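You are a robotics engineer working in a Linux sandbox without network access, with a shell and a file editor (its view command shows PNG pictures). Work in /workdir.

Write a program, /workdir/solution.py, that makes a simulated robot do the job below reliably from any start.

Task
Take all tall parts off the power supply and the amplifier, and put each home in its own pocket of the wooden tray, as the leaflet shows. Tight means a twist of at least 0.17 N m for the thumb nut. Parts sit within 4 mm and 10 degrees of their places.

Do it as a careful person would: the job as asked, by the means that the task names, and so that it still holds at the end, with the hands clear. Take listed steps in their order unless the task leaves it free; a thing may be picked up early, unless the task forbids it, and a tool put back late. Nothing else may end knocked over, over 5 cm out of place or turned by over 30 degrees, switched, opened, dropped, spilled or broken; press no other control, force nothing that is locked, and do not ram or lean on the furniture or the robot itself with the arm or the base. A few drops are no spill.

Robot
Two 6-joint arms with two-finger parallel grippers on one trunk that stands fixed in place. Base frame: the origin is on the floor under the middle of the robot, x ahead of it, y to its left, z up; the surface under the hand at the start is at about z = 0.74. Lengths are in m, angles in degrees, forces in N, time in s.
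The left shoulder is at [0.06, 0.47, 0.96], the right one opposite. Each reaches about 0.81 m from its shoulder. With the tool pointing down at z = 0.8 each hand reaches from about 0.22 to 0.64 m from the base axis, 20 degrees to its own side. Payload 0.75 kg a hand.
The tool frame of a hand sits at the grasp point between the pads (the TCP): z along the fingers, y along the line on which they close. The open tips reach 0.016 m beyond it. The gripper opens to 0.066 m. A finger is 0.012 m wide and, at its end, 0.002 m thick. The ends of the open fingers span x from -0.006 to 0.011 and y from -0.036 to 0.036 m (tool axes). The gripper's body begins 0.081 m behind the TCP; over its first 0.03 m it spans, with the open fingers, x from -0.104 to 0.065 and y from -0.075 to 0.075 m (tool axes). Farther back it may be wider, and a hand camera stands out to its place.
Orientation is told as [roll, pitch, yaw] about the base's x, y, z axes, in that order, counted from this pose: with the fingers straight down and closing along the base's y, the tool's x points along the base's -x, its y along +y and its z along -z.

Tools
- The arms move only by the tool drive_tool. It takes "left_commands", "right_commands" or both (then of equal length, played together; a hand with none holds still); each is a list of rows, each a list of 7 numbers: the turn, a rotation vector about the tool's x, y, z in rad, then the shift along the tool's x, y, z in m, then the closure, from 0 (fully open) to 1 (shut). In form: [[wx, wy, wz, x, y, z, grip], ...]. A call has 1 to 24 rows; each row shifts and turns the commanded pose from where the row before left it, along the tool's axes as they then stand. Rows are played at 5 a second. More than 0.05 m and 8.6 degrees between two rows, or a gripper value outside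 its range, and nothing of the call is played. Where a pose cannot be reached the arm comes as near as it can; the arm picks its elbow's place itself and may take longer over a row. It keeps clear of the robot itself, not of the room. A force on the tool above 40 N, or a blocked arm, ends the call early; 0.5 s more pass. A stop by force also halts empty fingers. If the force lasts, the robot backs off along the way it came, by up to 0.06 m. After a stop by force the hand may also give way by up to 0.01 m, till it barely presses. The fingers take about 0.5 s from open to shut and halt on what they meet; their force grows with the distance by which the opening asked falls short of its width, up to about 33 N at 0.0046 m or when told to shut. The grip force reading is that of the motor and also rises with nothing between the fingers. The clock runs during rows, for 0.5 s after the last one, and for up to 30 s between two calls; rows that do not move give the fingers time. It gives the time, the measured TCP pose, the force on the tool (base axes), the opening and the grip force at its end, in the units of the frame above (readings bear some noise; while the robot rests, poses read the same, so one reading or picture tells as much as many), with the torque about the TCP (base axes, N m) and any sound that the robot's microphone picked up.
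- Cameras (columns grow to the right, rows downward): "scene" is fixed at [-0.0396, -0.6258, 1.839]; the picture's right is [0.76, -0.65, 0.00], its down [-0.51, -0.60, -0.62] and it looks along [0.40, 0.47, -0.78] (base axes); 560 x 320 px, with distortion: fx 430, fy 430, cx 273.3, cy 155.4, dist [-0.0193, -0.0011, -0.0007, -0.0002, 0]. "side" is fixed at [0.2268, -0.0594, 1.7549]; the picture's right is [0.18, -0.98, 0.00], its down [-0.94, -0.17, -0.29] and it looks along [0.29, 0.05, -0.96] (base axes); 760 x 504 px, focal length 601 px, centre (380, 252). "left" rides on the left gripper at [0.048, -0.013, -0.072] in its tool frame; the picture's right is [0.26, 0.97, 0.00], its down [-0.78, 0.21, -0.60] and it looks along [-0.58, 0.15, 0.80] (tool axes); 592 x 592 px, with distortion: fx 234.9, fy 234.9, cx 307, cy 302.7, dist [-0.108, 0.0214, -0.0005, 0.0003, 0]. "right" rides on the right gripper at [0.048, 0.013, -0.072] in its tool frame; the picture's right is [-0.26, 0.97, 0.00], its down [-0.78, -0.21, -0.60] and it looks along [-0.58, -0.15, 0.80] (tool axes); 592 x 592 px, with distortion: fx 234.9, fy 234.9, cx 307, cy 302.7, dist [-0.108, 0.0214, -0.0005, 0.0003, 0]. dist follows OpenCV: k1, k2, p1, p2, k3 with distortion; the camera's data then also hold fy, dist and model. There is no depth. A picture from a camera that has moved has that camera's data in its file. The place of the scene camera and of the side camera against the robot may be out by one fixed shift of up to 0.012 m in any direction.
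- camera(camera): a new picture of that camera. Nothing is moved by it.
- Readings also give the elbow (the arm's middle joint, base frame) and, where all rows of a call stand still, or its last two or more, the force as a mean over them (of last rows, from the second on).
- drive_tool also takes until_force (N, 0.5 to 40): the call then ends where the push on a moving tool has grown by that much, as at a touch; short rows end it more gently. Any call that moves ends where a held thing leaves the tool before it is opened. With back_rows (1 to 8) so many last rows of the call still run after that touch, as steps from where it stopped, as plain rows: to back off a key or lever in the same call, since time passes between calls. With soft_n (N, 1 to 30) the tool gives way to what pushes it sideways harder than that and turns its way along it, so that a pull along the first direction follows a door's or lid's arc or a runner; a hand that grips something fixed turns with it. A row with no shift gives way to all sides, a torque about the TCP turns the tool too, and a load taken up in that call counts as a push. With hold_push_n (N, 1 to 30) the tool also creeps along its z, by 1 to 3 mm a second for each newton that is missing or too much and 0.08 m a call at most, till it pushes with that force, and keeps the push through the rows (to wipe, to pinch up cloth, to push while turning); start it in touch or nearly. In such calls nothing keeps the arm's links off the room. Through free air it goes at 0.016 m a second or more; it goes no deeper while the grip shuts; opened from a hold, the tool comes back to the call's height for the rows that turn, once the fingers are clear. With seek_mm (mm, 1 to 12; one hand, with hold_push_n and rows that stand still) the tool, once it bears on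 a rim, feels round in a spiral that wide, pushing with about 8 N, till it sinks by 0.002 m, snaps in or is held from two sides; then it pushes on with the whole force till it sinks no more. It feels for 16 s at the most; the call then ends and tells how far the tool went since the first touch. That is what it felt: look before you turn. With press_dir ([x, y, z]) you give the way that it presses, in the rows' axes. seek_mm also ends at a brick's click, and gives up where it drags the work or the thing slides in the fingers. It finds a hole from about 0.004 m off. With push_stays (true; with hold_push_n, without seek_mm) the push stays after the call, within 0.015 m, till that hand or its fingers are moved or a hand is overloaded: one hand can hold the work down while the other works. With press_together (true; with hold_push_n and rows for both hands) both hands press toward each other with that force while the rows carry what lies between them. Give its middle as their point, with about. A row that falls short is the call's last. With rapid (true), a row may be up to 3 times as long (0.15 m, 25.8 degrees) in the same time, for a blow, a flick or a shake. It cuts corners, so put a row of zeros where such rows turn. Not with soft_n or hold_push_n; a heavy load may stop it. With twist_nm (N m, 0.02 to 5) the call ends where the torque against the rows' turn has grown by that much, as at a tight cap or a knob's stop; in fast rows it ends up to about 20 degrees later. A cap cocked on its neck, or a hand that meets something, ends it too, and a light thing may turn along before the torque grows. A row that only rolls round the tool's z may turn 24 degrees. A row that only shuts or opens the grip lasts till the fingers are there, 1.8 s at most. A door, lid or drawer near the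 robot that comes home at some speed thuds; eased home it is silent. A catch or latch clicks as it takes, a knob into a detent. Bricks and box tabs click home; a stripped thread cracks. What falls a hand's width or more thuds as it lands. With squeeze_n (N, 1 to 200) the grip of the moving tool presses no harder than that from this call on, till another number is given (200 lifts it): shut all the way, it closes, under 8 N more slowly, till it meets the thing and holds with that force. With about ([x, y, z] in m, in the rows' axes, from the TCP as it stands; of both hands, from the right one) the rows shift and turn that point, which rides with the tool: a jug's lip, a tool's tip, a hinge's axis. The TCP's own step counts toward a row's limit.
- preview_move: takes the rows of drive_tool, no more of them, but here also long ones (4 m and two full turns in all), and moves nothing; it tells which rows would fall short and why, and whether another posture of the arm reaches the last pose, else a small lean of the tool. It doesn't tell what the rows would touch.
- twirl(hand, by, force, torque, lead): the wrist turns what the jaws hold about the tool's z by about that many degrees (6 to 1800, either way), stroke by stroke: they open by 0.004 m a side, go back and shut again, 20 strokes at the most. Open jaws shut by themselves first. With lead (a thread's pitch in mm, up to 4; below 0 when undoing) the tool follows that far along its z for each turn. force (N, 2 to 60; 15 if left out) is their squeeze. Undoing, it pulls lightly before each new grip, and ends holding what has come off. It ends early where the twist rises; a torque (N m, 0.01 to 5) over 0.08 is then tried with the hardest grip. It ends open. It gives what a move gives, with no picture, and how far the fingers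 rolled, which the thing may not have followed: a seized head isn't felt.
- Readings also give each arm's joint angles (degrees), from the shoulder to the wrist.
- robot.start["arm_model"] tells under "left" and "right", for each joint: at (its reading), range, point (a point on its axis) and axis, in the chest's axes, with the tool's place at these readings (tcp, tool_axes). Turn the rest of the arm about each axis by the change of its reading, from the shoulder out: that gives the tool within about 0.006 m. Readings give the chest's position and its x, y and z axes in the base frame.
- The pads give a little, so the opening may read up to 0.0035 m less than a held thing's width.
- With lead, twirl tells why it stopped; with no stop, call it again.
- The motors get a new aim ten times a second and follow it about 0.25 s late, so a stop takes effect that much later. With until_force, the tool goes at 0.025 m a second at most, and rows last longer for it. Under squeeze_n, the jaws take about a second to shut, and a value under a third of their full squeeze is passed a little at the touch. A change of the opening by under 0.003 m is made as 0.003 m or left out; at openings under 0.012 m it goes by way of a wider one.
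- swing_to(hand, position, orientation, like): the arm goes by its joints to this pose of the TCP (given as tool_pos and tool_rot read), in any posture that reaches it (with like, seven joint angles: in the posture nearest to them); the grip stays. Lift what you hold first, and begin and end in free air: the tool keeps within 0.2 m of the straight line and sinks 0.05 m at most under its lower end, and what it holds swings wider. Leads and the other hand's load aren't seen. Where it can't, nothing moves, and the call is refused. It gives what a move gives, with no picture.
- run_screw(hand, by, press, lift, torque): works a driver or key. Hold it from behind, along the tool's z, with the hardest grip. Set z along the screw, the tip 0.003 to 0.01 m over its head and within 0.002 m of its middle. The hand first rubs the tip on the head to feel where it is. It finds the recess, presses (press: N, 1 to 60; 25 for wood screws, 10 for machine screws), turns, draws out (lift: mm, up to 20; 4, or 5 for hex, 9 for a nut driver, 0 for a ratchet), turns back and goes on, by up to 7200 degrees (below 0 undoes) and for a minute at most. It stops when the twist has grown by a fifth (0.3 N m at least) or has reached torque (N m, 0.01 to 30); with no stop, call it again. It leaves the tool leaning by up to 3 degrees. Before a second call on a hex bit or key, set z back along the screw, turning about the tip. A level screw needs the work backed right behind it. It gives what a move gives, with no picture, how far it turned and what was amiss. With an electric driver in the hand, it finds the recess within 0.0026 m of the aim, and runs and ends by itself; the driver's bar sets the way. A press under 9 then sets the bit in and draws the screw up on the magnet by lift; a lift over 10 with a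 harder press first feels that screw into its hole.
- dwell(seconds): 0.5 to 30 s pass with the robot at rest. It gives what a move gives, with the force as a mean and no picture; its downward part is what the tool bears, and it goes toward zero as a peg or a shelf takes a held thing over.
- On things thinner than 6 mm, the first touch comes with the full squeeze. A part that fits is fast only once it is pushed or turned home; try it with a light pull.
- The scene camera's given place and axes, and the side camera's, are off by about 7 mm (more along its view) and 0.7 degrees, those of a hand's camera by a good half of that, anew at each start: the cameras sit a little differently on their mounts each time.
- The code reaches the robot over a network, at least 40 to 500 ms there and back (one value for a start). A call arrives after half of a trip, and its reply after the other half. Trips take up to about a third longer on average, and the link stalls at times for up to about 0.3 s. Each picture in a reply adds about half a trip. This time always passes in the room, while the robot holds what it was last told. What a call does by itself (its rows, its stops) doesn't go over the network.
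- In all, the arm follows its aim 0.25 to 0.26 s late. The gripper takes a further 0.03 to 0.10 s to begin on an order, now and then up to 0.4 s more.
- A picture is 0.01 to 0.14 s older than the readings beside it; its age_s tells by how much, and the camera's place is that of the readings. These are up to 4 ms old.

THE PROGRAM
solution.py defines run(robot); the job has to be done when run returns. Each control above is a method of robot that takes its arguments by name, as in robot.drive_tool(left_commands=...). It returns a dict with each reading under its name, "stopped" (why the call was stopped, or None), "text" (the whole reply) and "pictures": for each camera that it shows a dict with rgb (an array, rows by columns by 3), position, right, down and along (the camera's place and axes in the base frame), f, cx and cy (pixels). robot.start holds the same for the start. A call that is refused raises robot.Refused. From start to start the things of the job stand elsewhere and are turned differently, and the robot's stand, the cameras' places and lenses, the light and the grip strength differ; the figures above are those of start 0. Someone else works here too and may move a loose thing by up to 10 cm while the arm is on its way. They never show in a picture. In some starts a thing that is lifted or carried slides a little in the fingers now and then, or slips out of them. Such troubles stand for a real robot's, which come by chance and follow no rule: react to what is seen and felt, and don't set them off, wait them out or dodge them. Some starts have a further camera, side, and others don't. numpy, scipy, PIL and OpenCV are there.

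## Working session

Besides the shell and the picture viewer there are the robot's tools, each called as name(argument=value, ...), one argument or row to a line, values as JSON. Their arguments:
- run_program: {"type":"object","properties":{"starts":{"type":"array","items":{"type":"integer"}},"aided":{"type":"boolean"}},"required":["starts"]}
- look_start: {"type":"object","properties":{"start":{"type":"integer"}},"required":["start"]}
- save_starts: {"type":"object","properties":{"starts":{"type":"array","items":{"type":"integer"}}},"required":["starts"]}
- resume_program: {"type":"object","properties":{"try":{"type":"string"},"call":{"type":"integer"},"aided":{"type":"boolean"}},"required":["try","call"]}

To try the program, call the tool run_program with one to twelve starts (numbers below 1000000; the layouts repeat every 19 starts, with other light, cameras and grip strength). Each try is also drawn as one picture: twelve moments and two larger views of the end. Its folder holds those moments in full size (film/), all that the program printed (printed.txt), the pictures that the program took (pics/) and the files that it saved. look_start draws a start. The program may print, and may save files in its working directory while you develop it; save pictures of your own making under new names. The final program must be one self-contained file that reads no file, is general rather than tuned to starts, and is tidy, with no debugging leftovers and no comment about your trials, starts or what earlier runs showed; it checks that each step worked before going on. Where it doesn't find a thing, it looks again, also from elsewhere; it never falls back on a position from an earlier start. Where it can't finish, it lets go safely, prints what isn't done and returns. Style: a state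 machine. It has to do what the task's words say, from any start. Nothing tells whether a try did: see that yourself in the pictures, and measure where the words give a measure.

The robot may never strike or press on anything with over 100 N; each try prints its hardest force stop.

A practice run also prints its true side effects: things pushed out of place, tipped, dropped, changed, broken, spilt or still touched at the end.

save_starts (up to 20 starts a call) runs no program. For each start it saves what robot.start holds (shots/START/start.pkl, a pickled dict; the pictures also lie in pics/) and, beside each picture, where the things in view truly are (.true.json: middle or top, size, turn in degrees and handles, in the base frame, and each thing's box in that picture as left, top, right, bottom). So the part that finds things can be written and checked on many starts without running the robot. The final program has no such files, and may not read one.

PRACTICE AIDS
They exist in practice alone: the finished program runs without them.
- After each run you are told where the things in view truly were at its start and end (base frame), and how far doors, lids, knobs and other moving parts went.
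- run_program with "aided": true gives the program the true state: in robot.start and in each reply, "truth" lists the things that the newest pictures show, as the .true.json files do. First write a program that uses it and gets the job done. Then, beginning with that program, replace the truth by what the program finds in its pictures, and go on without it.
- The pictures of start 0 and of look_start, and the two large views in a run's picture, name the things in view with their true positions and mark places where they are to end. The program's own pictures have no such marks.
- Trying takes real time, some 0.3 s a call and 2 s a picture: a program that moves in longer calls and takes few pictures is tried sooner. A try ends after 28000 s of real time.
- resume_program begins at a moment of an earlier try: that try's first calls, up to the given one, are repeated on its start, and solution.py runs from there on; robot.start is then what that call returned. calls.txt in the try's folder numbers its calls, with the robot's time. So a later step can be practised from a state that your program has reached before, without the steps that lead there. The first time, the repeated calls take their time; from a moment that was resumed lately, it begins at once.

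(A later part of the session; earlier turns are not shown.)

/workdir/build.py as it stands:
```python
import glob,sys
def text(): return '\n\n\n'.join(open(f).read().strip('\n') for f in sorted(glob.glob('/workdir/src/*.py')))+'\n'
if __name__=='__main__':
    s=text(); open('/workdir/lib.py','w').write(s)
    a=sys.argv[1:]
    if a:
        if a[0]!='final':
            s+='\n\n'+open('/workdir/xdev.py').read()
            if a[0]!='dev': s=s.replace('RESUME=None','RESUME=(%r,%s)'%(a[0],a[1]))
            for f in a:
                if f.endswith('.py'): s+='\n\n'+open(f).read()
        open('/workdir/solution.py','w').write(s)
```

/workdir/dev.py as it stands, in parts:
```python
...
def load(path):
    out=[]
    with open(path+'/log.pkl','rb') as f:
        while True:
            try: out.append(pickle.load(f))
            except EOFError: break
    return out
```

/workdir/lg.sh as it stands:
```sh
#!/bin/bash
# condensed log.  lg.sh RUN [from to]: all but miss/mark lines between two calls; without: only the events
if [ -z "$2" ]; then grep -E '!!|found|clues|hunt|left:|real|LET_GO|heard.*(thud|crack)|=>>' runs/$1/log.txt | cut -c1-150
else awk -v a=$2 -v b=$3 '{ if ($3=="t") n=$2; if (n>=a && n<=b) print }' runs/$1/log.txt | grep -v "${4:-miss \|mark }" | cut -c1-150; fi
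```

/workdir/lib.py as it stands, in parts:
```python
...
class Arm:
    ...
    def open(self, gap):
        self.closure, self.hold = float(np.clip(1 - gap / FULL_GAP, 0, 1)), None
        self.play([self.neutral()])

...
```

```bash
cd /workdir && cat xdev.py && cat rv.py && python3 build.py dev && sed -n 330,400p src/b_models.py
```

```text
# ---- development wrapper: logging, snapshots, resuming
import sys,pickle,time,os,traceback,copy,random
sys.path.insert(0,'/workdir')
from dev import Logged
U=np.array([1e3,1e3,1e3,1/DEG,1/DEG,1/DEG])
LOG=open('log.txt','w'); J=[None]; R=[None]
def log(*a): print(*a,file=LOG,flush=True)
def r1(x): return ' '.join('%.1f'%v for v in x)
DEPTH=[0]
def wrap(cls,name,after,quiet=False):
    f=getattr(cls,name)
    def g(self,*a,**k):
        t=time.process_time(); DEPTH[0]+=quiet
        try: r=f(self,*a,**k)
        finally: DEPTH[0]-=quiet
        after(self,r,time.process_time()-t,*a,**k); return r
    setattr(cls,name,g)
def tags(views): return [v.call for v in views]
_pic=Arm.picture
def picture(self):
    v=_pic(self); v.call=R[0].n; return v
Arm.picture=picture
REC=open('rec.pkl','wb')
def rec(what,**k): pickle.dump((what,k),REC); REC.flush()
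def vinfo(v): return dict(call=v.call,hand=v.hand,pose=v.pose,tool=v.tool,gap=v.gap)
TRUE={'transformer':'main transformer','choke':'little choke','wide coil':'wide ring coil','narrow coil':'narrow ring coil','long block':'long cooling block','short block':'short cooling block','cover':'shield cover','brace':'steel brace'}
def truth(kind,T):
    th=[t for t in R[0].truth if t['name']==TRUE.get(kind.name,kind.name)]
    if not th or T is None: return ''
    m=apply(T,kind.middle); t=min(th,key=lambda t:np.linalg.norm(m-t['centre']))
    return ' TRUE d %s tilt %s yaw %s'%(np.round((m-t['centre'])*1e3).astype(int).tolist(),t['tilt'],t['yaw'])
def where(kind,T): return '%s tilt %.0f yaw %.0f'%(np.round(apply(T,kind.middle),3).tolist(),tilt_of(T)/DEG,yaw_of(T)/DEG)
def a_fit_part(self,f,dt,part,views,guess,shift,turn,**k):
    if DEPTH[0]: return
    d=f.pose@pose(None,part.kind.middle); g=guess@pose(None,part.kind.middle)
    log('    fit',part.kind.name,tags(views),'%.2f'%f.support,f.count,'|',r1((d[:3,3]-g[:3,3])*1e3),'|',r1(rotvec_of(d[:3,:3]@g[:3,:3].T)/DEG))
    rec('fit',state=J[0].now,kind=part.kind.name,index=self.bench.parts.index(part),views=[vinfo(v) for v in views],guess=guess,fit=f.pose,support=f.support,count=f.count,free=np.ndim(shift)==0,bench=bench_state(self.bench),truth=R[0].truth)
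wrap(Workplace,'fit_part',a_fit_part)
def a_fit_held(self,f,dt,arm,view,*a):
    P=pose(None,PINCH); t=twist_of(inv(P)@inv(view.tool)@f.pose@arm.hold.grasp@P)*U
    log('    held',view.call,'%.2f'%f.support,f.count,'|',r1(t[:3]),'|',r1(t[3:]),truth(arm.hold.kind,f.pose))
    rec('held',state=J[0].now,kind=arm.hold.kind.name,view=vinfo(view),grasp=arm.hold.grasp,fit=f.pose,support=f.support,count=f.count,truth=R[0].truth)
wrap(Workplace,'fit_held',a_fit_held)
LAST={}
def a_hunt(self,fits,dt,part,views,middle,reach,*a): LAST.update(views=views,fits=fits)
wrap(Workplace,'hunt',a_hunt,True)
def a_sighting(self,r,dt,part,trail,middle,reach):
    merit,T=r; views=LAST.pop('views',[]); fits=LAST.pop('fits',[])
    f=None if T is None else min(fits,key=lambda f:part.kind.apart(f.pose,T)[0])
    log('    hunt',part.kind.name,tags(views),'%.0fs'%dt,f and 'M %.2f (%.2f %d, fav %.2f) '%(merit,f.support,f.count,trail.favour(T))+where(part.kind,T)+truth(part.kind,T))
    rec('hunt',kind=part.kind.name,index=self.bench.parts.index(part),views=[vinfo(v) for v in views],middle=middle,reach=reach,fit=T,support=f and f.support,merit=merit,bench=bench_state(self.bench),truth=R[0].truth,hue=self.table_hue)
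wrap(Workplace,'sighting',a_sighting)
def a_clues(self,r,dt,part):
    log('    clues',part.kind.name,' '.join('(%.3f %.3f: %.2f)'%(p[0],p[1],r.strength[r.distances(p)<2*MM].max(initial=0)) for p in r.clues()))
    ov=lambda o: o and dict(views=[vinfo(v) for v in o.views],poses={self.bench.parts.index(p):T for p,T in o.poses.items()})
    rec('clues',kind=part.kind.name,index=self.bench.parts.index(part),now=ov(self.overview),before=ov(part.before),bench=bench_state(self.bench),truth=R[0].truth,views=[],fit=None)
wrap(Workplace,'trail',a_clues)
def a_leaflet(self,r,dt,views): rec('leaflet',kind='cover',views=[vinfo(v) for v in views],fit=None,found=r,bench=bench_state(self.bench))
wrap(Workplace,'find_leaflet',a_leaflet)
def a_find(self,T,dt,part,ring): log('  found',part.kind.name,T is not None and where(part.kind,T)+truth(part.kind,T))
wrap(Workplace,'find',a_find)
_best_fit=best_fit
def best_fit(sights,shape,guess,spread,*a,**k):
    f=_best_fit(sights,shape,guess,spread,*a,**k)
    for n,s in LANDMARKS.items():
        if s is shape: log('      mark',n[:4],getattr(sights[0][0],'call',''),'%.2f'%f.support,f.count,r1(twist_of(inv(guess)@f.pose)*U))
    return f
def a_miss(self,m,dt,goal,point): log('      miss',r1(m*1e3),'c',R[0].n)
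wrap(Arm,'miss',a_miss)
def a_mark(self,v,dt,arm,name): T=self.calibration.landmark(name); J[0].surveyed and log('  !! refound',name,R[0].n,np.round(T[:2,3],4),round(yaw_of(T)/DEG,1))
wrap(Workplace,'find_landmark',a_mark)
def bench_state(B): return dict(x=B.calibration.x.copy(),leaflet=B.leaflet,parts=[(p.kind.name,p.place.base,p.place.local,p.state,p.pocket,p.tries) for p in B.parts])
def snapshot(job):
    return dict(cal=copy.deepcopy({k:v for k,v in job.calibration.__dict__.items()}),bench=bench_state(job.bench),part=job.part and job.bench.parts.index(job.part),
      arms={h:copy.deepcopy({k:v for k,v in a.__dict__.items() if k not in('robot','calibration','hold')}) for h,a in job.arms.items()})
def restore(job,d):
    job.calibration.__dict__.update(d['cal'])
    for h,a in d['arms'].items(): job.arms[h].__dict__.update(a)
    job.bench.leaflet=d['bench']['leaflet']; job.bench.parts=[Part(KINDS[n],Place(b,l),*r) for n,b,l,*r in d['bench']['parts']]
    job.part=None if d['part'] is None else job.bench.parts[d['part']]; job.found=set(LANDMARKS); job.surveyed=True
def leg_text(self):
    L=self.leg; G=self.bench.pose_at(L.goal); k=self.part.kind
    return '%s %s %s lean %d cost %.1f %s %s'%(k.name,self.part.state,L.hand,round(math.atan2(-L.grasp[2,0],-L.grasp[2,2])/DEG),L.cost,'stance %.1f'%L.stance.cost if L.stance.cost else '','home' if L.pocket else where(k,G))
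def a_replan(self,r,dt,*a,**k): log('  =>> %.0fs'%dt,leg_text(self))
wrap(Job,'replan',a_replan)
def state_wrapper(name):
    f=getattr(Job,name)
    def g(self):
        self.now=name; t=time.process_time()
        log(name.upper() if name in('choose','inspect','let_go') else '  '+name,R[0].n,'t %.0f'%R[0].t)
        try: r=f(self)
        except Trouble as e: log('  !!',name,self.part and self.part.kind.name,R[0].n,e); raise
        except Exception as e: log('  !! EXC',name,traceback.format_exc()); raise
        if name=='choose' and r is State.REACH: log('  => %.0fs'%(time.process_time()-t),leg_text(self))
        if name=='set_down' and r is not State.RELEASE: log('  !! missed',self.part.kind.name,R[0].n)
        if name in('reach','release') and self.part.state=='lost': log('  !! doubted at',name,self.part.kind.name,R[0].n)
        if name=='inspect': log('  left:',self.steps,[(p.kind.name,p.state) for p in self.bench.parts if p.state not in('home','mounted')])
        if name=='survey':
            for n in LANDMARKS: T=self.calibration.landmark(n); log('  ',n,np.round(T[:3,3],4),round(yaw_of(T)/DEG,2))
            T=self.bench.leaflet; log('   leaflet',T is not None and (np.round(T[:3,3],3),round(yaw_of(T)/DEG,1)))
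        return r
    setattr(Job,name,g)
for s in State:
    if s is not State.DONE: state_wrapper(s.name.lower())
RESUME=None
def run(robot):
    t0=time.time(); robot=R[0]=Logged(robot,log)
    if RESUME:
        d=pickle.load(open('/workdir/runs/%s/snap/%d.pkl'%RESUME,'rb')); robot.n=RESUME[1]
        robot.start=dict(pickle.load(open('/workdir/runs/%s/log.pkl'%RESUME[0],'rb'))[2]); pickle.dump(('start',{},robot.start,''),open('log.pkl','wb')); robot._f=open('log.pkl','ab')
    job=J[0]=Job(robot)
    if RESUME:
        restore(job,d); job.survey=lambda: State.CHOOSE
    try: job.run()
    finally: log('real %.0f cpu %.0f sim %.0f'%(time.time()-t0,time.process_time(),R[0].t))
_hunt=Workplace.hunt
def hunt(self,*a,**k):
    if time.process_time()>2500: log('  !! CPU CAP'); raise KeyError('cpu cap')
    return _hunt(self,*a,**k)
Workplace.hunt=hunt
"""view records of a run"""
from show import *
import sys
from dev import load
def recs(run):
    out=[]
    with open('/workdir/runs/%s/rec.pkl'%run,'rb') as f:
        while True:
            try: out.append(pickle.load(f))
            except EOFError: return out
_P={}
def pics(run):
    if run not in _P:
        d={}
        with open('/workdir/runs/%s/log.pkl'%run,'rb') as f:
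            while True:
                try: c,kw,r,n=pickle.load(f)
                except EOFError: break
                if c=='camera': d[n]=r['pictures'][kw['camera']]
        _P.clear(); _P[run]=d
    return _P[run]
def mk(run,vi):
    v=View(pics(run)[vi['call']]); v.pose=vi['pose']; v.tool=vi['tool']; v.gap=vi['gap']; v.hand=vi['hand']; v.call=vi['call']
    v.fingers=[(body, v.tool @ pose(None, (0, s * v.gap / 2, 0)), 1.5 * MM) for s in (1, -1) for body in FINGER_BODIES[s]]
    return v
def tile(v,kind,T,ext=None,n=330,label='',guess=None,bodies=[]):
    ext=ext or max(0.028,np.linalg.norm(np.ptp(kind.corners,axis=0))*0.6)
    im,pr=virt(v,T,kind.middle,ext,n); im=bright(im)
    if guess is not None: dots(im,pr(apply(guess,v.visible(kind.shape,guess,bodies).at)),(255,0,255),0.8)
    dots(im,pr(apply(T,v.visible(kind.shape,T,bodies).at)),(0,255,0),0.9)
    cv2.putText(im,label,(3,14),0,0.45,(255,255,0),1,cv2.LINE_AA); return im
def tiles(run,calls,guess=False):
    ims=[]; R=recs(run)
    for c in calls:
        best=None
        for w,k in R:
            vs=[k['view']] if w=='held' else k['views']
            for vi in vs:
                if vi['call']==c and k['fit'] is not None and (best is None or w=='hunt' or (best[0]!='hunt' and k.get('support',0)>best[1].get('support',0))): best=w,k,vi
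        if best is None: print('none',c); continue
        w,k,vi=best; v=mk(run,vi)
        g=(v.tool@inv(k['grasp']) if w=='held' else k.get('guess')) if guess else None
        ims.append(tile(v,KINDS[k['kind']],k['fit'],label='%d %s %.2f'%(c,w,k.get('support',0)),guess=g))
    return ims
if __name__=='__main__':
    a=sys.argv[2:]; g='g' in a; raw='raw' in a; a=[int(x) for x in a if x.isdigit()]
    if raw: geo.save('rv',geo.grid([bright(pics(sys.argv[1])[c]['rgb']) for c in a],min(len(a),3)))
    else: geo.save('rv',geo.grid(tiles(sys.argv[1],a,g),min(len(a),4)))

    def turned(self, T, R):
        """The pose turned about the part's middle and the base's axes."""
        return pose(R @ T[:3, :3], apply(T, self.middle) - R @ T[:3, :3] @ self.middle)

    def apart(self, A, B):
        """The distance between the middles of two poses, and the least angle that its symmetry leaves."""
        cosine = A[:3, 2] @ B[:3, 2]
        if self.symmetry:
            cosine = (np.sum(A[:3, :3] @ self.turns[:, :3, :3] * B[:3, :3], (1, 2)).max() - 1) / 2
        return np.linalg.norm(apply(A, self.middle) - apply(B, self.middle)), math.acos(np.clip(cosine, -1, 1))

    def tipped(self):
        quarter = math.pi / 2
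        return [rot_y(quarter), rot_x(quarter), rot_y(-quarter), rot_x(-quarter)]

    def sides(self):
        """The rotations in which it may lie on a level floor, as far as its outline tells them apart,
        each with its symmetry about the vertical."""
        two_ended = not self.reversible and self.symmetry != 1
        sides = [(R, 2 if self.symmetry else 0) for R in (np.eye(3), rot_y(math.pi))[:1 + two_ended]]
        return sides + [(R, 1 if two_ended else 2) for R in self.tipped[:2 if self.symmetry else 1]]

    def steady_sides(self):
        """The same for the ways in which it can be put down, upright first."""
        sizes = [np.ptp(self.corners @ R.T, axis=0) for R in self.tipped[:(1, 4, 2)[self.symmetry]]]
        return [(np.eye(3), self.symmetry)] + [(R, 1) for R, (x, y, z) in zip(self.tipped, sizes) if z < 2 * min(x, y)]

    def leanings(self):
        """Poses on an edge, against its upright one, from which a flat part falls back when it is let go."""
        width, _, height = np.ptp(self.corners, axis=0)
        turns = [rot_y(55 * DEG), rot_y(-55 * DEG)] if width > 2 * height else []
        return [pose(R, -UP * (self.corners @ R[2]).min()) for R in turns]

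    def attitudes(self, step, sides):
        """Poses in which it rests on one of these sides, with its middle over the origin."""
        found = []
        for side, symmetry in sides:
            for yaw in np.arange(0, 2 * math.pi / symmetry - 1e-6, step) if symmetry else [0]:
                R = rot_z(yaw) @ side
                found.append(pose(R, -np.r_[(R @ self.middle)[:2], (self.corners @ R[2]).min()]))
        return np.array(found)

    def levelled(self, T):
        """The pose turned onto the nearest side."""
        if self.symmetry:
            k = np.abs(T[2, :3]).argmax()
            up = T[:3, k] * np.sign(T[2, k])
        else:
            up = T[:3, 2] * np.sign(T[2, 2]) if abs(T[2, 2]) > 0.7 else unit(UP - T[:3, 2] * T[2, 2])
        return self.turned(T, rot_of(unit(np.cross(up, UP)) * math.acos(min(1.0, up[2]))))


GREY, BRASS, STEEL = ((-0.05, -0.06), (0.05, 0.1)), ((0.13, 0.38), (0.2, 0.55)), ((-0.12, -0.2), (-0.24, -0.38))
COPPER, WOUND, BLUE = ((0.3, 0.36), (0.4, 0.55)), ((0, 0), (0.3, 0.4)), ((-0.08, -0.27), (-0.5, -0.95))

# Within each step the low parts come first, since tall neighbours get in the hand's way.
KINDS = {kind.name: kind for kind in (
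    Kind("nut", 2, Shape([Cylinder(7.5, 0, 8.6), Cylinder(12.4, 8.6, 17.5)], [circle_edge(0, 0, 3.2, 17.5, 1, 1.5)],
                         [circle_edge(0, 0, 3.2, 0, 1, 1.5)]),
         ((0, 25, 13), (0, 25, 10)), 0, 0.6, BRASS),
    Kind("brace", 2, Shape([Box(18, 120, 0, 8)], [circle_edge(0, y, 3.6, 8, 0, 1.5) for y in (49.7, -49.7)]),
         ((90, 18, 6.5), (90, 18, 8)), 2, 0.6, STEEL, reversible=True),
    Kind("cover", 2, Shape([Box(53, 47, 0, 43.4)], [rectangle_edge(x, y, 2.4, 12, 43.4, 1, 2.8)
                                                    for x in (-21, -14, 14, 21) for y in (-12, 12)]),
         ((0, 48, 30), (90, 54, 30)), 2, 0.55, GREY),
    Kind("narrow coil", 3, Shape([Ring(16, 3.6, 13.9)]), ((0, 33, 8),), 0, 0.45, COPPER, reversible=True),
    Kind("wide coil", 3, Shape([Ring(21.9, 5.3, 18)]), ((0, 45, 9.5),), 0, 0.45, COPPER, reversible=True),
    Kind("choke", 3, Shape([Box(29.9, 11.6, 0, 25.9), Box(21, 24.2, 4, 22.6)]), ((90, 30, 16), (0, 24, 16)),
         1, 0.6, WOUND, paint=leads(21, 24.2, 22.6)),
```

run_program(
  starts=[5934,5478],
  aided=true,
)

```text
start 5934: the program ran to its end; ended at 1799 s after 903 calls; force stops 0; side effects: none; picture: runs/027_start5934/film.png
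truly, at the start (base frame, m): pocket tray middle [0.551, 0.021, 0.746], turned -89.0 degrees; main transformer middle [0.51, 0.383, 0.764], turned -90.0 degrees; little choke middle [0.578, 0.3, 0.76], turned -90.0 degrees; little choke middle [0.442, 0.3, 0.76], turned -90.0 degrees; wide ring coil middle [0.51, 0.3, 0.755], turned -90.0 degrees; narrow ring coil middle [0.442, -0.291, 0.753], turned -90.0 degrees; narrow ring coil middle [0.442, -0.399, 0.753], turned -90.0 degrees; long cooling block middle [0.566, -0.291, 0.764], turned -90.0 degrees; long cooling block middle [0.566, -0.399, 0.764], turned -90.0 degrees; short cooling block middle [0.465, -0.345, 0.759], turned -90.0 degrees; fat capacitor middle [0.58, -0.345, 0.765], turned -90.0 degrees; fat capacitor middle [0.526, -0.345, 0.765], turned -90.0 degrees; slim capacitor middle [0.499, -0.291, 0.759], turned -90.0 degrees; slim capacitor middle [0.499, -0.399, 0.759], turned -90.0 degrees; shield cover middle [0.492, 0.465, 0.761], turned 28.0 degrees; steel brace middle [0.51, 0.383, 0.793], turned -90.0 degrees
truly, at the end (base frame, m): pocket tray middle [0.551, 0.021, 0.746], turned -89.0 degrees; main transformer middle [0.585, 0.207, 0.763], turned -90.0 degrees; little choke middle [0.587, 0.152, 0.759], turned -89.0 degrees; little choke middle [0.588, 0.105, 0.759], turned -89.0 degrees; wide ring coil middle [0.526, 0.205, 0.755], turned -43.0 degrees; narrow ring coil middle [0.527, 0.103, 0.753], turned -57.0 degrees; narrow ring coil middle [0.523, 0.152, 0.753], turned -16.0 degrees; long cooling block middle [0.561, -0.058, 0.763], turned -89.0 degrees; long cooling block middle [0.56, -0.096, 0.763], turned -89.0 degrees; short cooling block middle [0.512, -0.137, 0.758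], turned -89.0 degrees; fat capacitor middle [0.597, -0.137, 0.764], turned -74.0 degrees; fat capacitor middle [0.556, -0.137, 0.764], turned -74.0 degrees; slim capacitor middle [0.541, -0.175, 0.758], turned -74.0 degrees; slim capacitor middle [0.582, -0.175, 0.758], turned -74.0 degrees; shield cover middle [0.595, 0.041, 0.767], turned 91.0 degrees; steel brace middle [0.56, -0.018, 0.75], turned 91.0 degrees
All parts are in their pockets.

start 5478: the program ran to its end; ended at 3194 s after 1326 calls; force stops 4, the hardest at 40 N; side effects: none; picture: runs/027_start5478/film.png
truly, at the start (base frame, m): pocket tray middle [0.551, 0.021, 0.746], turned -89.0 degrees; main transformer middle [0.51, 0.383, 0.764], turned -90.0 degrees; little choke middle [0.578, 0.3, 0.76], turned -90.0 degrees; little choke middle [0.442, 0.3, 0.76], turned -90.0 degrees; wide ring coil middle [0.51, 0.3, 0.755], turned -90.0 degrees; narrow ring coil middle [0.442, -0.291, 0.753], turned -90.0 degrees; narrow ring coil middle [0.442, -0.399, 0.753], turned -90.0 degrees; long cooling block middle [0.566, -0.291, 0.764], turned -90.0 degrees; long cooling block middle [0.566, -0.399, 0.764], turned -90.0 degrees; short cooling block middle [0.465, -0.345, 0.759], turned -90.0 degrees; fat capacitor middle [0.58, -0.345, 0.765], turned -90.0 degrees; fat capacitor middle [0.526, -0.345, 0.765], turned -90.0 degrees; slim capacitor middle [0.499, -0.291, 0.759], turned -90.0 degrees; slim capacitor middle [0.499, -0.399, 0.759], turned -90.0 degrees; shield cover middle [0.492, 0.465, 0.761], turned 28.0 degrees; steel brace middle [0.51, 0.383, 0.793], turned -90.0 degrees
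truly, at the end (base frame, m): pocket tray middle [0.495, 0.043, 0.746], turned -90.0 degrees; main transformer middle [0.529, 0.228, 0.763], turned -90.0 degrees; little choke middle [0.532, 0.174, 0.759], turned -90.0 degrees; little choke middle [0.532, 0.126, 0.759], turned -90.0 degrees; wide ring coil middle [0.468, 0.228, 0.755], turned -104.0 degrees; narrow ring coil middle [0.471, 0.126, 0.753], turned -60.0 degrees; narrow ring coil middle [0.471, 0.176, 0.753], turned -32.0 degrees; long cooling block middle [0.503, -0.038, 0.763], turned -90.0 degrees; long cooling block middle [0.505, -0.074, 0.763], turned -90.0 degrees; short cooling block middle [0.457, -0.115, 0.758], turned -90.0 degrees; fat capacitor middle [0.539, -0.115, 0.764], turned -74.0 degrees; fat capacitor middle [0.498, -0.116, 0.764], turned -60.0 degrees; slim capacitor middle [0.525, -0.154, 0.758], turned -75.0 degrees; slim capacitor middle [0.48, -0.153, 0.758], turned -75.0 degrees; shield cover middle [0.54, 0.063, 0.767], turned 90.0 degrees; steel brace middle [0.504, 0.005, 0.75], turned 90.0 degrees
choose: stopped in row 6 (left hand): the force on the tool passed its limit at 40 N (the readings are from after the stop); the commanded pose is now the measured one
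choose: stopped in row 6 (left hand): the force on the tool passed its limit at 40 N (the readings are from after the stop); the commanded pose is now the measured one
choose: stopped in row 6 (left hand): the force on the tool passed its limit at 40 N (the readings are from after the stop); the commanded pose is now the measured one
choose: stopped in row 6 (left hand): the force on the tool passed its limit at 40 N (the readings are from after the stop); the commanded pose is now the measured one
grip: the fingers didn't close on the narrow coil
grip: the fingers didn't close on the narrow coil
grip: the fingers didn't close on the narrow coil
grip: the fingers didn't close on the narrow coil
grip: the fingers didn't close on the narrow coil
grip: the fingers didn't close on the narrow coil
grip: the fingers didn't close on the narrow coil
grip: the fingers didn't close on the narrow coil
grip: the fingers didn't close on the narrow coil
All parts are in their pockets.
```

```bash
cd /workdir && python3 build.py final && cmp solution.py lib023.py && echo restored; ls runs | tail -3; ./lg.sh 027_start5934 | head -70; echo; ./lg.sh 027_start5478 | head -30
```

```text
restored
026_start6283
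027_start5478
027_start5934
    clues cover (0.481 0.467: 0.80) (0.554 0.476: 0.29) (0.769 -0.325: 0.22) (0.809 0.149: 0.18)
    hunt cover [55, 57, 60] 20s M 1.07 (0.45 794, fav 0.25) [0.502, 0.465, 0.761] tilt 0 yaw 28 TRUE d [10, 0, 0] tilt 0 yaw 28.0
  found cover [0.502, 0.465, 0.761] tilt 0 yaw 28 TRUE d [10, 0, 0] tilt 0 yaw 28.0
  =>> 1s nut held left lean 0 cost 3.4  [0.45, 0.09, 0.749] tilt 0 yaw 30
  =>> 1s nut held left lean 0 cost 4.4  [0.45, 0.09, 0.749] tilt 0 yaw 15
  !! doubted at release brace 324
    clues brace (0.582 -0.018: 1.11) (0.452 0.058: 0.00) (0.601 -0.288: 0.18) (0.600 -0.396: 0.14) (0.573 0.305: 0.06)
    hunt brace [330, 332, 334] 53s M 1.22 (0.58 595, fav 0.25) [0.572, -0.019, 0.751] tilt 0 yaw 91 TRUE d [12, 0, 1] tilt 0 yaw 91.0
  found brace [0.572, -0.019, 0.751] tilt 0 yaw 91 TRUE d [12, 0, 1] tilt 0 yaw 91.0
  left: [3, 4] []
  =>> 0s narrow coil held left lean 17 cost 0.7  home
  !! doubted at release wide coil 492
    clues wide coil (0.533 0.205: 1.83) (0.521 0.301: 0.00) (0.606 -0.397: 0.18) (0.526 0.157: 0.12) (0.501 0.328: 0.10)
    hunt wide coil [498, 500, 503] 9s M 1.20 (0.43 258, fav 0.25) [0.537, 0.205, 0.757] tilt 2 yaw 0 TRUE d [11, 1, 2] tilt 1 yaw -103.0
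  found wide coil [0.537, 0.205, 0.757] tilt 2 yaw 0 TRUE d [11, 1, 2] tilt 1 yaw -103.0
  =>> 0s wide coil held left lean 3 cost 0.0  home
  left: [3, 4] [('narrow coil', 'lost')]
    clues narrow coil (0.530 0.151: 1.71) (0.420 0.001: 0.00) (0.502 0.337: 0.23) (0.600 -0.409: 0.20) (0.566 0.171: 0.20)
    hunt narrow coil [629, 632, 634] 8s M 1.39 (0.51 183, fav 0.25) [0.534, 0.153, 0.755] tilt 0 yaw 0 TRUE d [11, 1, 2] tilt 0 yaw -16.0
  found narrow coil [0.534, 0.153, 0.755] tilt 0 yaw 0 TRUE d [11, 1, 2] tilt 0 yaw -16.0
  left: [3, 4] [('narrow coil', 'lost'), ('narrow coil', 'lost')]
    clues narrow coil (0.533 0.105: 1.78) (0.421 0.000: 0.00) (0.502 0.340: 0.24) (0.607 -0.282: 0.17) (0.556 0.327: 0.15)
    hunt narrow coil [666, 668, 670] 8s M 1.21 (0.43 183, fav 0.25) [0.538, 0.104, 0.754] tilt 1 yaw -89 TRUE d [11, 1, 1] tilt 0 yaw -57.0
  found narrow coil [0.538, 0.104, 0.754] tilt 1 yaw -89 TRUE d [11, 1, 1] tilt 0 yaw -57.0
    clues narrow coil (0.530 0.151: 1.72) (0.420 0.001: 0.00) (0.498 0.333: 0.27) (0.573 -0.391: 0.22) (0.556 0.326: 0.19)
    hunt narrow coil [676, 679, 681] 8s M 1.30 (0.52 183, fav 0.15) [0.534, 0.153, 0.755] tilt 1 yaw 0 TRUE d [11, 1, 2] tilt 0 yaw -16.0
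  found narrow coil [0.534, 0.153, 0.755] tilt 1 yaw 0 TRUE d [11, 1, 2] tilt 0 yaw -16.0
  left: [4] []
  left: [] []
real 1417 cpu 183 sim 1799

    clues cover (0.483 0.468: 0.83) (0.557 0.478: 0.27) (0.814 0.154: 0.19) (0.779 -0.323: 0.18)
    hunt cover [55, 57, 60] 21s M 1.17 (0.51 794, fav 0.25) [0.502, 0.466, 0.761] tilt 0 yaw 28 TRUE d [10, 1, 0] tilt 0 yaw 28.0
  found cover [0.502, 0.466, 0.761] tilt 0 yaw 28 TRUE d [10, 1, 0] tilt 0 yaw 28.0
  =>> 1s nut held left lean 0 cost 3.4  [0.45, 0.09, 0.749] tilt 0 yaw 30
  =>> 1s nut held left lean 0 cost 4.4  [0.45, 0.09, 0.749] tilt 0 yaw 15
  !! doubted at release brace 329
    clues brace (0.585 -0.017: 1.09) (0.452 0.058: 0.01) (0.618 -0.290: 0.15) (0.594 -0.393: 0.09) (0.577 0.303: 0.07)
    hunt brace [335, 337, 339] 53s M 1.28 (0.62 595, fav 0.25) [0.572, -0.018, 0.751] tilt 5 yaw 91 TRUE d [11, 1, 1] tilt 0 yaw 90.0
  found brace [0.572, -0.018, 0.751] tilt 5 yaw 91 TRUE d [11, 1, 1] tilt 0 yaw 90.0
  left: [3, 4] []
  !! doubted at release narrow coil 481
  !! choose narrow coil 482 stopped in row 6 (left hand): the force on the tool passed its limit at 40 N (the readings are from after the stop); the c
  !! choose narrow coil 484 stopped in row 6 (left hand): the force on the tool passed its limit at 40 N (the readings are from after the stop); the c
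  !! choose narrow coil 486 stopped in row 6 (left hand): the force on the tool passed its limit at 40 N (the readings are from after the stop); the c
  !! choose narrow coil 488 stopped in row 6 (left hand): the force on the tool passed its limit at 40 N (the readings are from after the stop); the c
    clues narrow coil (0.608 -0.132: 2.00) (0.608 -0.090: 2.00) (0.443 0.177: 2.00) (0.443 0.135: 2.00) (0.421 0.007: 0.01)
  !! refound tray 501 [0.5065 0.0457] -89.7
    hunt narrow coil [495, 497, 499] 9s M -0.09 (0.18 118, fav 0.25) [0.594, -0.113, 0.756] tilt 80 yaw 175 TRUE d [123, -240, 3] tilt 0 yaw -60.0
    hunt narrow coil [503, 505, 507] 8s M -0.03 (0.21 150, fav 0.25) [0.6, -0.083, 0.751] tilt 45 yaw -0 TRUE d [129, -210, -2] tilt 0 yaw -60.0
    hunt narrow coil [511, 513, 516] 8s M 0.94 (0.38 150, fav 0.25) [0.434, 0.166, 0.766] tilt 84 yaw 8 TRUE d [-37, -11, 13] tilt 0 yaw -32.0
  found narrow coil [0.434, 0.166, 0.766] tilt 84 yaw 8 TRUE d [-37, -11, 13] tilt 0 yaw -32.0
  !! grip narrow coil 526 the fingers didn't close on the narrow coil
    clues narrow coil (0.605 -0.135: 2.00) (0.608 -0.093: 2.00) (0.442 0.227: 2.00) (0.453 -0.060: 2.00) (0.421 0.007: 0.00)
    hunt narrow coil [534, 536, 538] 7s M -0.08 (0.19 115, fav 0.25) [0.595, -0.116, 0.755] tilt 101 yaw -4 TRUE d [124, -243, 2] tilt 0 yaw -60.0
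    hunt narrow coil [540, 542, 544] 7s M -0.03 (0.21 150, fav 0.25) [0.6, -0.095, 0.751] tilt 44 yaw -0 TRUE d [129, -222, -2] tilt 0 yaw -60.0
    hunt narrow coil [548, 550, 553] 8s M 1.02 (0.38 150, fav 0.25) [0.434, 0.205, 0.765] tilt 85 yaw 176 TRUE d [-37, 28, 12] tilt 0 yaw -32.0
  found narrow coil [0.434, 0.205, 0.765] tilt 85 yaw 176 TRUE d [-37, 28, 12] tilt 0 yaw -32.0
  !! grip narrow coil 564 the fingers didn't close on the narrow coil
    clues narrow coil (0.608 -0.131: 2.00) (0.609 -0.089: 2.00) (0.441 0.225: 2.00) (0.454 -0.061: 2.00) (0.421 0.007: 0.00)
    hunt narrow coil [573, 575, 577] 8s M -0.03 (0.21 150, fav 0.25) [0.6, -0.12, 0.75] tilt 43 yaw -0 TRUE d [129, -247, -3] tilt 0 yaw -60.0
```

```bash
cd /workdir; ./lg.sh 027_start5478 462 494 NOTHING | head -70; sed -n 470,492p runs/027_start5478/calls.txt | cut -c1-220; cat src/d_arm.py
```

```text
  grip 464 t 1075
      miss 0.2 1.1 -0.7 c 466
      miss -1.0 1.7 -0.7 c 467
      miss -0.6 0.1 -1.1 c 468
      miss -0.6 0.1 -1.1 c 468
      miss -0.6 0.1 -1.1 c 468
      miss -0.6 0.1 -1.1 c 468
      miss -0.6 0.1 -1.1 c 468
      miss -0.6 0.1 -1.1 c 468
  pull 469 t 1084
  carry 471 t 1088
      mark tray 473 0.81 160 -0.1 -0.1 -0.2 -0.0 0.0 0.0
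    held 473 0.46 53 | 0.0 -0.1 -0.8 | 0.1 -1.6 -0.0  TRUE d [12, 2, 1] tilt 0 yaw -59.0
  set_down 473 t 1091
      miss 0.5 0.2 -1.5 c 474
      miss 0.4 -0.3 1.4 c 475
  release 476 t 1098
      mark tray 481 0.06 132 -0.2 -0.8 -0.2 -0.0 -0.0 0.2
    fit narrow coil [481] 0.34 55 | 1.2 2.3 -0.0 | 0.0 0.0 -0.0
    fit narrow coil [481] 0.44 45 | -2.0 2.8 -5.5 | 1.0 5.3 0.0
  !! doubted at release narrow coil 481
CHOOSE 481 t 1103
  !! choose narrow coil 482 stopped in row 6 (left hand): the force on the tool passed its limit at 40 N (the readings are from after the stop); the c
  recover 482 t 1106
CHOOSE 482 t 1106
  !! choose narrow coil 484 stopped in row 6 (left hand): the force on the tool passed its limit at 40 N (the readings are from after the stop); the c
  recover 484 t 1109
CHOOSE 484 t 1109
  !! choose narrow coil 486 stopped in row 6 (left hand): the force on the tool passed its limit at 40 N (the readings are from after the stop); the c
  recover 486 t 1112
CHOOSE 486 t 1112
  !! choose narrow coil 488 stopped in row 6 (left hand): the force on the tool passed its limit at 40 N (the readings are from after the stop); the c
  recover 488 t 1115
CHOOSE 488 t 1115
  search 492 t 1121
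    clues narrow coil (0.608 -0.132: 2.00) (0.608 -0.090: 2.00) (0.443 0.177: 2.00) (0.443 0.135: 2.00) (0.421 0.007: 0.01)
      mark tray 495 0.04 245 -0.2 0.1 0.0 0.0 0.0 0.1
      mark tray 497 0.02 199 0.1 0.1 0.0 0.0 -0.0 0.0
      mark ampl 497 0.63 64 0.2 -0.3 0.4 0.0 -0.1 -0.1
      mark tray 499 0.05 244 0.9 -0.2 -0.5 0.0 -0.1 0.1
      mark tray 501 0.72 506 -1.8 -1.5 0.0 -0.1 0.0 -1.7
  !! refound tray 501 [0.5065 0.0457] -89.7
    hunt narrow coil [495, 497, 499] 9s M -0.09 (0.18 118, fav 0.25) [0.594, -0.113, 0.756] tilt 80 yaw 175 TRUE d [123, -240, 3] tilt 0 yaw -60.0
      mark tray 503 0.73 234 0.6 0.6 0.1 0.0 0.0 -0.1
      mark tray 505 0.80 146 -0.3 0.0 -0.1 -0.0 0.0 0.0
      mark tray 507 0.69 211 -0.1 0.4 0.4 0.1 0.1 -0.0
    hunt narrow coil [503, 505, 507] 8s M -0.03 (0.21 150, fav 0.25) [0.6, -0.083, 0.751] tilt 45 yaw -0 TRUE d [129, -210, -2] tilt 0 yaw -60.0
      mark tray 511 0.75 211 -0.2 -0.1 -0.4 -0.0 0.0 0.0
      mark supp 511 0.71 144 -0.5 0.1 0.4 0.0 0.1 -0.0
      mark tray 513 0.80 315 0.7 0.3 0.0 0.0 -0.0 0.0
      mark tray 516 0.79 175 -0.0 -0.2 -0.1 -0.0 -0.0 0.0
      mark supp 516 0.61 80 -0.1 0.1 0.2 0.0 0.0 -0.0
    hunt narrow coil [511, 513, 516] 8s M 0.94 (0.38 150, fav 0.25) [0.434, 0.166, 0.766] tilt 84 yaw 8 TRUE d [-37, -11, 13] tilt 0 yaw -32.0
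  found narrow coil [0.434, 0.166, 0.766] tilt 84 yaw 8 TRUE d [-37, -11, 13] tilt 0 yaw -32.0
470 1086.2 s drive_tool
471 1088.0 s drive_tool
472 1091.4 s drive_tool
473 1091.7 s camera
474 1093.8 s drive_tool
475 1095.7 s drive_tool
476 1097.5 s drive_tool
477 1098.4 s drive_tool
478 1099.8 s drive_tool
479 1102.2 s drive_tool
480 1103.3 s drive_tool
481 1103.6 s camera
482 1106.0 s drive_tool
483 1106.9 s swing_to
484 1108.9 s drive_tool
485 1109.9 s swing_to
486 1111.9 s drive_tool
487 1112.8 s swing_to
488 1114.8 s drive_tool
489 1115.7 s swing_to
490 1121.0 s drive_tool
491 1121.2 s camera
492 1121.5 s camera
# ---------------------------------------------------------------- driving an arm

FIRM_GRIP = 30
ROW_DIGITS = 4


class Trouble(Exception):
    """A step didn't work."""


def usual_lag(q, way):
    """How far each joint rests from its command after moving this way, for its friction."""
    load = gravity_torques(q)[1]
    forth = (-0.15, 0.3 + 0.12 * (load - 8.3), -0.05, -0.2, -0.2, -0.2)
    back = (0.17, 2.3 + 0.27 * (load - 7), 0.8, 0.15, 0.2, 0.2)
    return np.where(way > 0, forth, back) * DEG


def subdivided(a, b, shift, turn):
    """Joint angles from a to b, in steps that move the tool no farther than this."""
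    marks = [forward(a + (b - a) * share) for share in np.linspace(0, 1, 7)]
    n = max(1, math.ceil(6 * max(max(np.divide(gap_between(A, B), (shift, turn))) for A, B in zip(marks, marks[1:]))))
    return [a + (b - a) * (k + 1) / n for k in range(n)]


@dataclass
class Hold:
    """What a hand holds: the kind of part, the tool's pose on it and the fingers' opening."""
    kind: Kind
    grasp: np.ndarray
    gap: float


class Arm:
    """Drives one arm to true poses, making up for its joints' offsets and friction.
    q holds the measured joint angles, command those last asked for, and aim the commanded pose."""
    AT_REST = np.array([0.02, 0.02, 0.04, 0.12, 0.12, 0.2]) * DEG
    LEARNING = np.array([0.3, 0.6, 0.4, 0.1, 0.1, 0.1])

    def __init__(self, robot, hand, calibration):
        self.robot, self.hand, self.calibration = robot, hand, calibration
        self.shoulder = pose(None, calibration.shoulders[hand])
        self.closure, self.hold = 0.0, None
        self.command, self.aim, self.known = None, None, False
        self.way, self.bias = np.ones(6), {1: np.zeros(6), -1: np.zeros(6)}
        self.take(robot.start)
        camera = View(robot.start["pictures"][hand]).pose
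        self.given_mount = inv(self.shoulder @ forward(self.q)) @ camera

    def take(self, reply):
        turn = Rotation.from_euler("xyz", reply[self.hand + "_tool_rot"], degrees=True).as_matrix()
        self.q = backward(inv(self.shoulder) @ pose(turn @ FINGERS_DOWN, reply[self.hand + "_tool_pos"]))
        self.gap = reply[self.hand + "_finger_gap"]

    @property
    def tool(self):
        return self.calibration.tool(self.hand, self.q)

    @property
    def holding(self):
        return self.hold is not None and self.gap > 3 * MM

    def points(self, gap=None):
        """Points on the hand and on what it holds."""
        fingers = both_fingers(self.gap if gap is None else gap)
        load = [apply(inv(self.hold.grasp), self.hold.kind.cloud)] if self.hold else []
        return np.concatenate([fingers, BODY_POINTS] + load)

    def joints(self, T):
        return self.calibration.joints(self.hand, T)

    def picture(self):
        view = View(self.robot.camera(camera=self.hand)["pictures"][self.hand])
        self.q = view.q = backward(inv(self.shoulder) @ view.pose @ inv(self.given_mount))
        view.hand, view.gap = self.hand, self.gap
        self.place_view(view)
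        return view

    def place_view(self, view):
        view.tool = self.calibration.tool(self.hand, view.q)
        view.pose = view.tool @ self.calibration.mount(self.hand)
        view.fingers = [(body, view.tool @ pose(None, (0, s * view.gap / 2, 0)), 1.5 * MM)
                        for s in (1, -1) for body in FINGER_BODIES[s]]

    def lag(self, q):
        return usual_lag(q, self.way) + np.where(self.way > 0, self.bias[1], self.bias[-1])

    def neutral(self):
        """The command under which the arm is least apt to creep from where it stands."""
        return self.q - sum(usual_lag(self.q, np.full(6, way)) + self.bias[way] for way in (1, -1)) / 2

    def regain_command(self):
        """Gives the arm a known command again, about where it stands; for free air only."""
        command = self.neutral()
        T, s = self.shoulder @ forward(command), -SIDE[self.hand]
        like = np.array([s * command[0], command[1], 0, command[2], s * command[3], command[4], s * command[5]])
        angles = Rotation.from_matrix(T[:3, :3] @ FINGERS_DOWN).as_euler("xyz", degrees=True)
        self.command, self.aim, self.known = command, forward(command), True
        self.take(self.robot.swing_to(hand=self.hand, position=T[:3, 3].tolist(), orientation=angles.tolist(),
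                                      like=(like / DEG).tolist()))

    def play(self, commands, **options):
        """Plays rows through these joint angles.  The robot rounds rows, so each makes up for the one before."""
        rows = []
        for command in commands:
            for q in subdivided(self.command, command, 0.048, 8.3 * DEG):
                twist = twist_of(inv(self.aim) @ forward(q)).round(ROW_DIGITS)
                rows.append([*twist[3:].tolist(), *twist[:3].tolist(), self.closure])
                self.command, self.aim = q, self.aim @ step_of(twist)
        for part in np.array_split(rows, math.ceil(len(rows) / 24)):
            reply = self.robot.drive_tool(**{self.hand + "_commands": part.tolist()}, **options)
            self.take(reply)
            if reply["stopped"]:
                self.command, self.aim, self.known = self.q, forward(self.q), False
                raise Trouble(reply["stopped"])
        if self.hold and not self.holding:
            raise Trouble(f"the {self.hold.kind.name} left the {self.hand} hand")

    def follow(self, path, free=True):
        """Follows joint angles, commanding each joint as far ahead as its friction holds it back.
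        In free air the lag that is left is learnt."""
        commands, command, reached, moved = [], self.command, self.q, np.zeros(6, bool)
        for q in path:
            moving = np.abs(q - reached) > self.AT_REST
            self.way = np.where(moving, np.sign(q - reached), self.way)
            if not commands:
                commands.append(np.where(moving, reached - self.lag(reached), command))
            command = np.where(moving, q - self.lag(q), command)
            reached, moved = np.where(moving, q, reached), moved | moving
            commands.append(command)
        self.play(commands + [command] * 2)
        if free:
            surprise = np.clip(self.q - self.command - self.lag(self.q), -0.6 * DEG, 0.6 * DEG)
            for way in (1, -1):
                self.bias[way] += surprise * self.LEARNING * (moved & (self.way == way))

    def line(self, start, goal, step):
        n = max(1, math.ceil(max(np.divide(gap_between(start, goal), (step, 6 * DEG)))))
        return [self.joints(between(start, goal, (k + 1) / n)) for k in range(n)]

    def move(self, goal, step=0.012, free=True):
        self.follow(self.line(self.tool, goal, step), free)

    def miss(self, goal, point):
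        """Where a point that rides with the tool is, less where it should be."""
        return apply(self.tool, point) - apply(goal, point)

    def settle(self, goal, point, across, height, tries):
        """Aims again till the point is this near to where it should be."""
        for _ in range(tries):
            miss = self.miss(goal, point)
            if np.linalg.norm(miss[:2]) < across and abs(miss[2]) < height:
                return
            self.move(goal)

    def open(self, gap):
        self.closure, self.hold = float(np.clip(1 - gap / FULL_GAP, 0, 1)), None
        self.play([self.neutral()])

    def shut(self):
        self.closure = 1.0
        self.play([self.neutral()] * 2, squeeze_n=FIRM_GRIP)
```

```bash
cd /workdir && python3 - <<'EOF'
import pickle,numpy as np
np.set_printoptions(precision=4,suppress=True,linewidth=200)
f=open('runs/027_start5478/log.pkl','rb')
while True:
    try: c,kw,r,n=pickle.load(f)
    except EOFError: break
    if n=='' : continue
    if 468<=n<=493:
        if c=='camera': print(n,c,kw); continue
        rows=kw.get('left_commands') or kw.get('right_commands')
        print(n,c,list(kw)[:1],len(rows) if rows else '',r.get('left_tool_pos'),r.get('left_tool_rot'),r.get('left_ft_force'),r.get('left_finger_gap'),r.get('left_joint angles'),str(r.get('stopped'))[:30],r.get('heard',''))
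    if n>493: break
EOF
```

```text
468 drive_tool ['left_commands'] 4 [0.4126, 0.0119, 0.759] [0.7, -7.5, -48.5] [-5.7, 8.2, 3.6] 0.042 [52.8, 55.0, 0.0, 59.9, -1.5, 57.7, 5.0] None 
469 drive_tool ['left_commands'] 2 [0.4131, 0.0115, 0.759] [0.7, -7.8, -48.6] [7.3, -10.1, -2.4] 0.0325 [52.8, 55.0, 0.0, 60.0, -1.6, 57.4, 5.0] None 
470 drive_tool ['left_commands'] 6 [0.4131, 0.0115, 0.7695] [0.7, -7.8, -48.5] [1.0, -1.3, -7.0] 0.0325 [52.8, 53.9, 0.0, 59.9, -1.5, 58.5, 5.0] None 
471 drive_tool ['left_commands'] 5 [0.4134, 0.0113, 0.7788] [0.7, -7.7, -48.5] [-0.5, 0.1, -6.8] 0.0325 [52.8, 53.1, 0.0, 59.5, -1.5, 59.8, 5.0] None 
472 drive_tool ['left_commands'] 13 [0.5268, 0.1106, 0.79] [-0.1, -7.6, -47.8] [-1.3, 2.3, 3.9] 0.0325 [37.1, 54.7, 0.0, 54.1, 1.7, 63.8, -11.4] None 
473 camera {'camera': 'left'}
474 drive_tool ['left_commands'] 6 [0.5278, 0.1086, 0.7718] [0.3, -6.1, -47.4] [-15.7, 12.2, 1.7] 0.0325 [37.4, 58.2, 0.0, 50.7, 0.8, 65.1, -10.3] None 
475 drive_tool ['left_commands'] 6 [0.5277, 0.1081, 0.7657] [0.2, -6.3, -47.7] [-10.2, 7.4, 3.6] 0.0325 [37.4, 58.8, 0.0, 50.9, 1.0, 64.2, -10.7] None 
476 drive_tool ['left_commands'] 5 [0.5277, 0.1081, 0.7656] [0.2, -6.3, -47.7] [-6.7, 4.6, 6.0] 0.0325 [37.4, 58.8, 0.0, 50.9, 1.0, 64.2, -10.7] None 
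477 drive_tool ['left_commands'] 1 [0.5277, 0.1081, 0.7654] [0.1, -6.3, -47.6] [11.0, -9.1, -1.3] 0.0325 [37.4, 58.8, 0.0, 50.8, 1.2, 64.2, -10.7] None 
478 drive_tool ['left_commands'] 1 [0.5276, 0.1084, 0.7652] [0.1, -6.3, -47.6] [11.9, -9.0, -0.7] 0.036 [37.4, 58.8, 0.0, 51.0, 1.2, 64.2, -10.8] None 
479 drive_tool ['left_commands'] 8 [0.5188, 0.1149, 0.7663] [-0.5, -2.9, -47.3] [16.8, -13.2, -20.7] 0.036 [37.4, 58.7, 0.0, 50.6, 1.1, 67.9, -10.3] None 
480 drive_tool ['left_commands'] 2 [0.5185, 0.1153, 0.7659] [-0.4, -3.0, -47.3] [8.7, -6.7, -4.9] 0.0362 [37.4, 58.6, 0.0, 51.0, 1.0, 67.7, -10.3] None 
481 camera {'camera': 'left'}
482 drive_tool ['left_commands'] 23 [0.5082, 0.1231, 0.766] [-0.6, 0.1, -46.8] [-16.8, 12.8, 1.1] 0.0362 [37.5, 57.9, 0.0, 52.3, 0.6, 70.1, -9.5] stopped in row 6 (left hand):  
483 swing_to ['hand']  [0.5086, 0.1229, 0.766] [-0.6, 0.0, -46.9] [-4.9, 4.3, -6.2] 0.0362 [37.5, 57.9, 0.0, 52.2, 0.6, 70.0, -9.6] None 
484 drive_tool ['left_commands'] 23 [0.4956, 0.1294, 0.7664] [-0.5, 3.2, -47.4] [-16.7, 12.0, 0.1] 0.0362 [38.0, 57.1, 0.0, 53.8, 0.0, 72.4, -9.4] stopped in row 6 (left hand):  
485 swing_to ['hand']  [0.4961, 0.1291, 0.7664] [-0.6, 3.1, -47.4] [-6.3, 4.8, -5.1] 0.0362 [38.0, 57.2, 0.0, 53.7, 0.1, 72.4, -9.5] None 
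486 drive_tool ['left_commands'] 23 [0.4841, 0.1303, 0.7666] [-0.8, 5.6, -48.3] [-16.6, 12.8, -3.0] 0.0362 [38.7, 56.8, 0.0, 54.4, -0.1, 74.5, -9.5] stopped in row 6 (left hand):  
487 swing_to ['hand']  [0.4846, 0.1303, 0.7666] [-0.8, 5.6, -48.3] [-4.0, 3.7, -5.0] 0.0362 [38.7, 56.9, 0.0, 54.4, -0.1, 74.4, -9.6] None 
488 drive_tool ['left_commands'] 22 [0.4761, 0.1297, 0.7741] [-1.1, 6.9, -48.3] [-13.7, 10.1, 2.9] 0.0365 [39.3, 55.9, 0.0, 55.0, 0.0, 76.2, -9.0] stopped in row 6 (left hand):  
489 swing_to ['hand']  [0.4768, 0.1291, 0.7737] [-1.2, 6.8, -48.4] [12.1, -9.8, -2.5] 0.0357 [39.3, 56.0, 0.0, 54.7, 0.1, 76.2, -9.2] None 
490 drive_tool ['left_commands'] 22 [0.2823, 0.3234, 1.1396] [2.0, -26.7, -18.9] [5.9, -4.7, 5.9] 0.0658 [42.6, -31.8, 0.0, 108.0, -12.4, 80.2, 23.7] None 
491 camera {'camera': 'left'}
492 camera {'camera': 'right'}
493 swing_to ['hand']  [0.282, 0.3237, 1.1392] [2.1, -26.6, -18.9] [5.4, -3.7, 3.8] 0.0658 [42.6, -31.9, 0.0, 108.1, -12.4, 80.2, 23.7] None 
```

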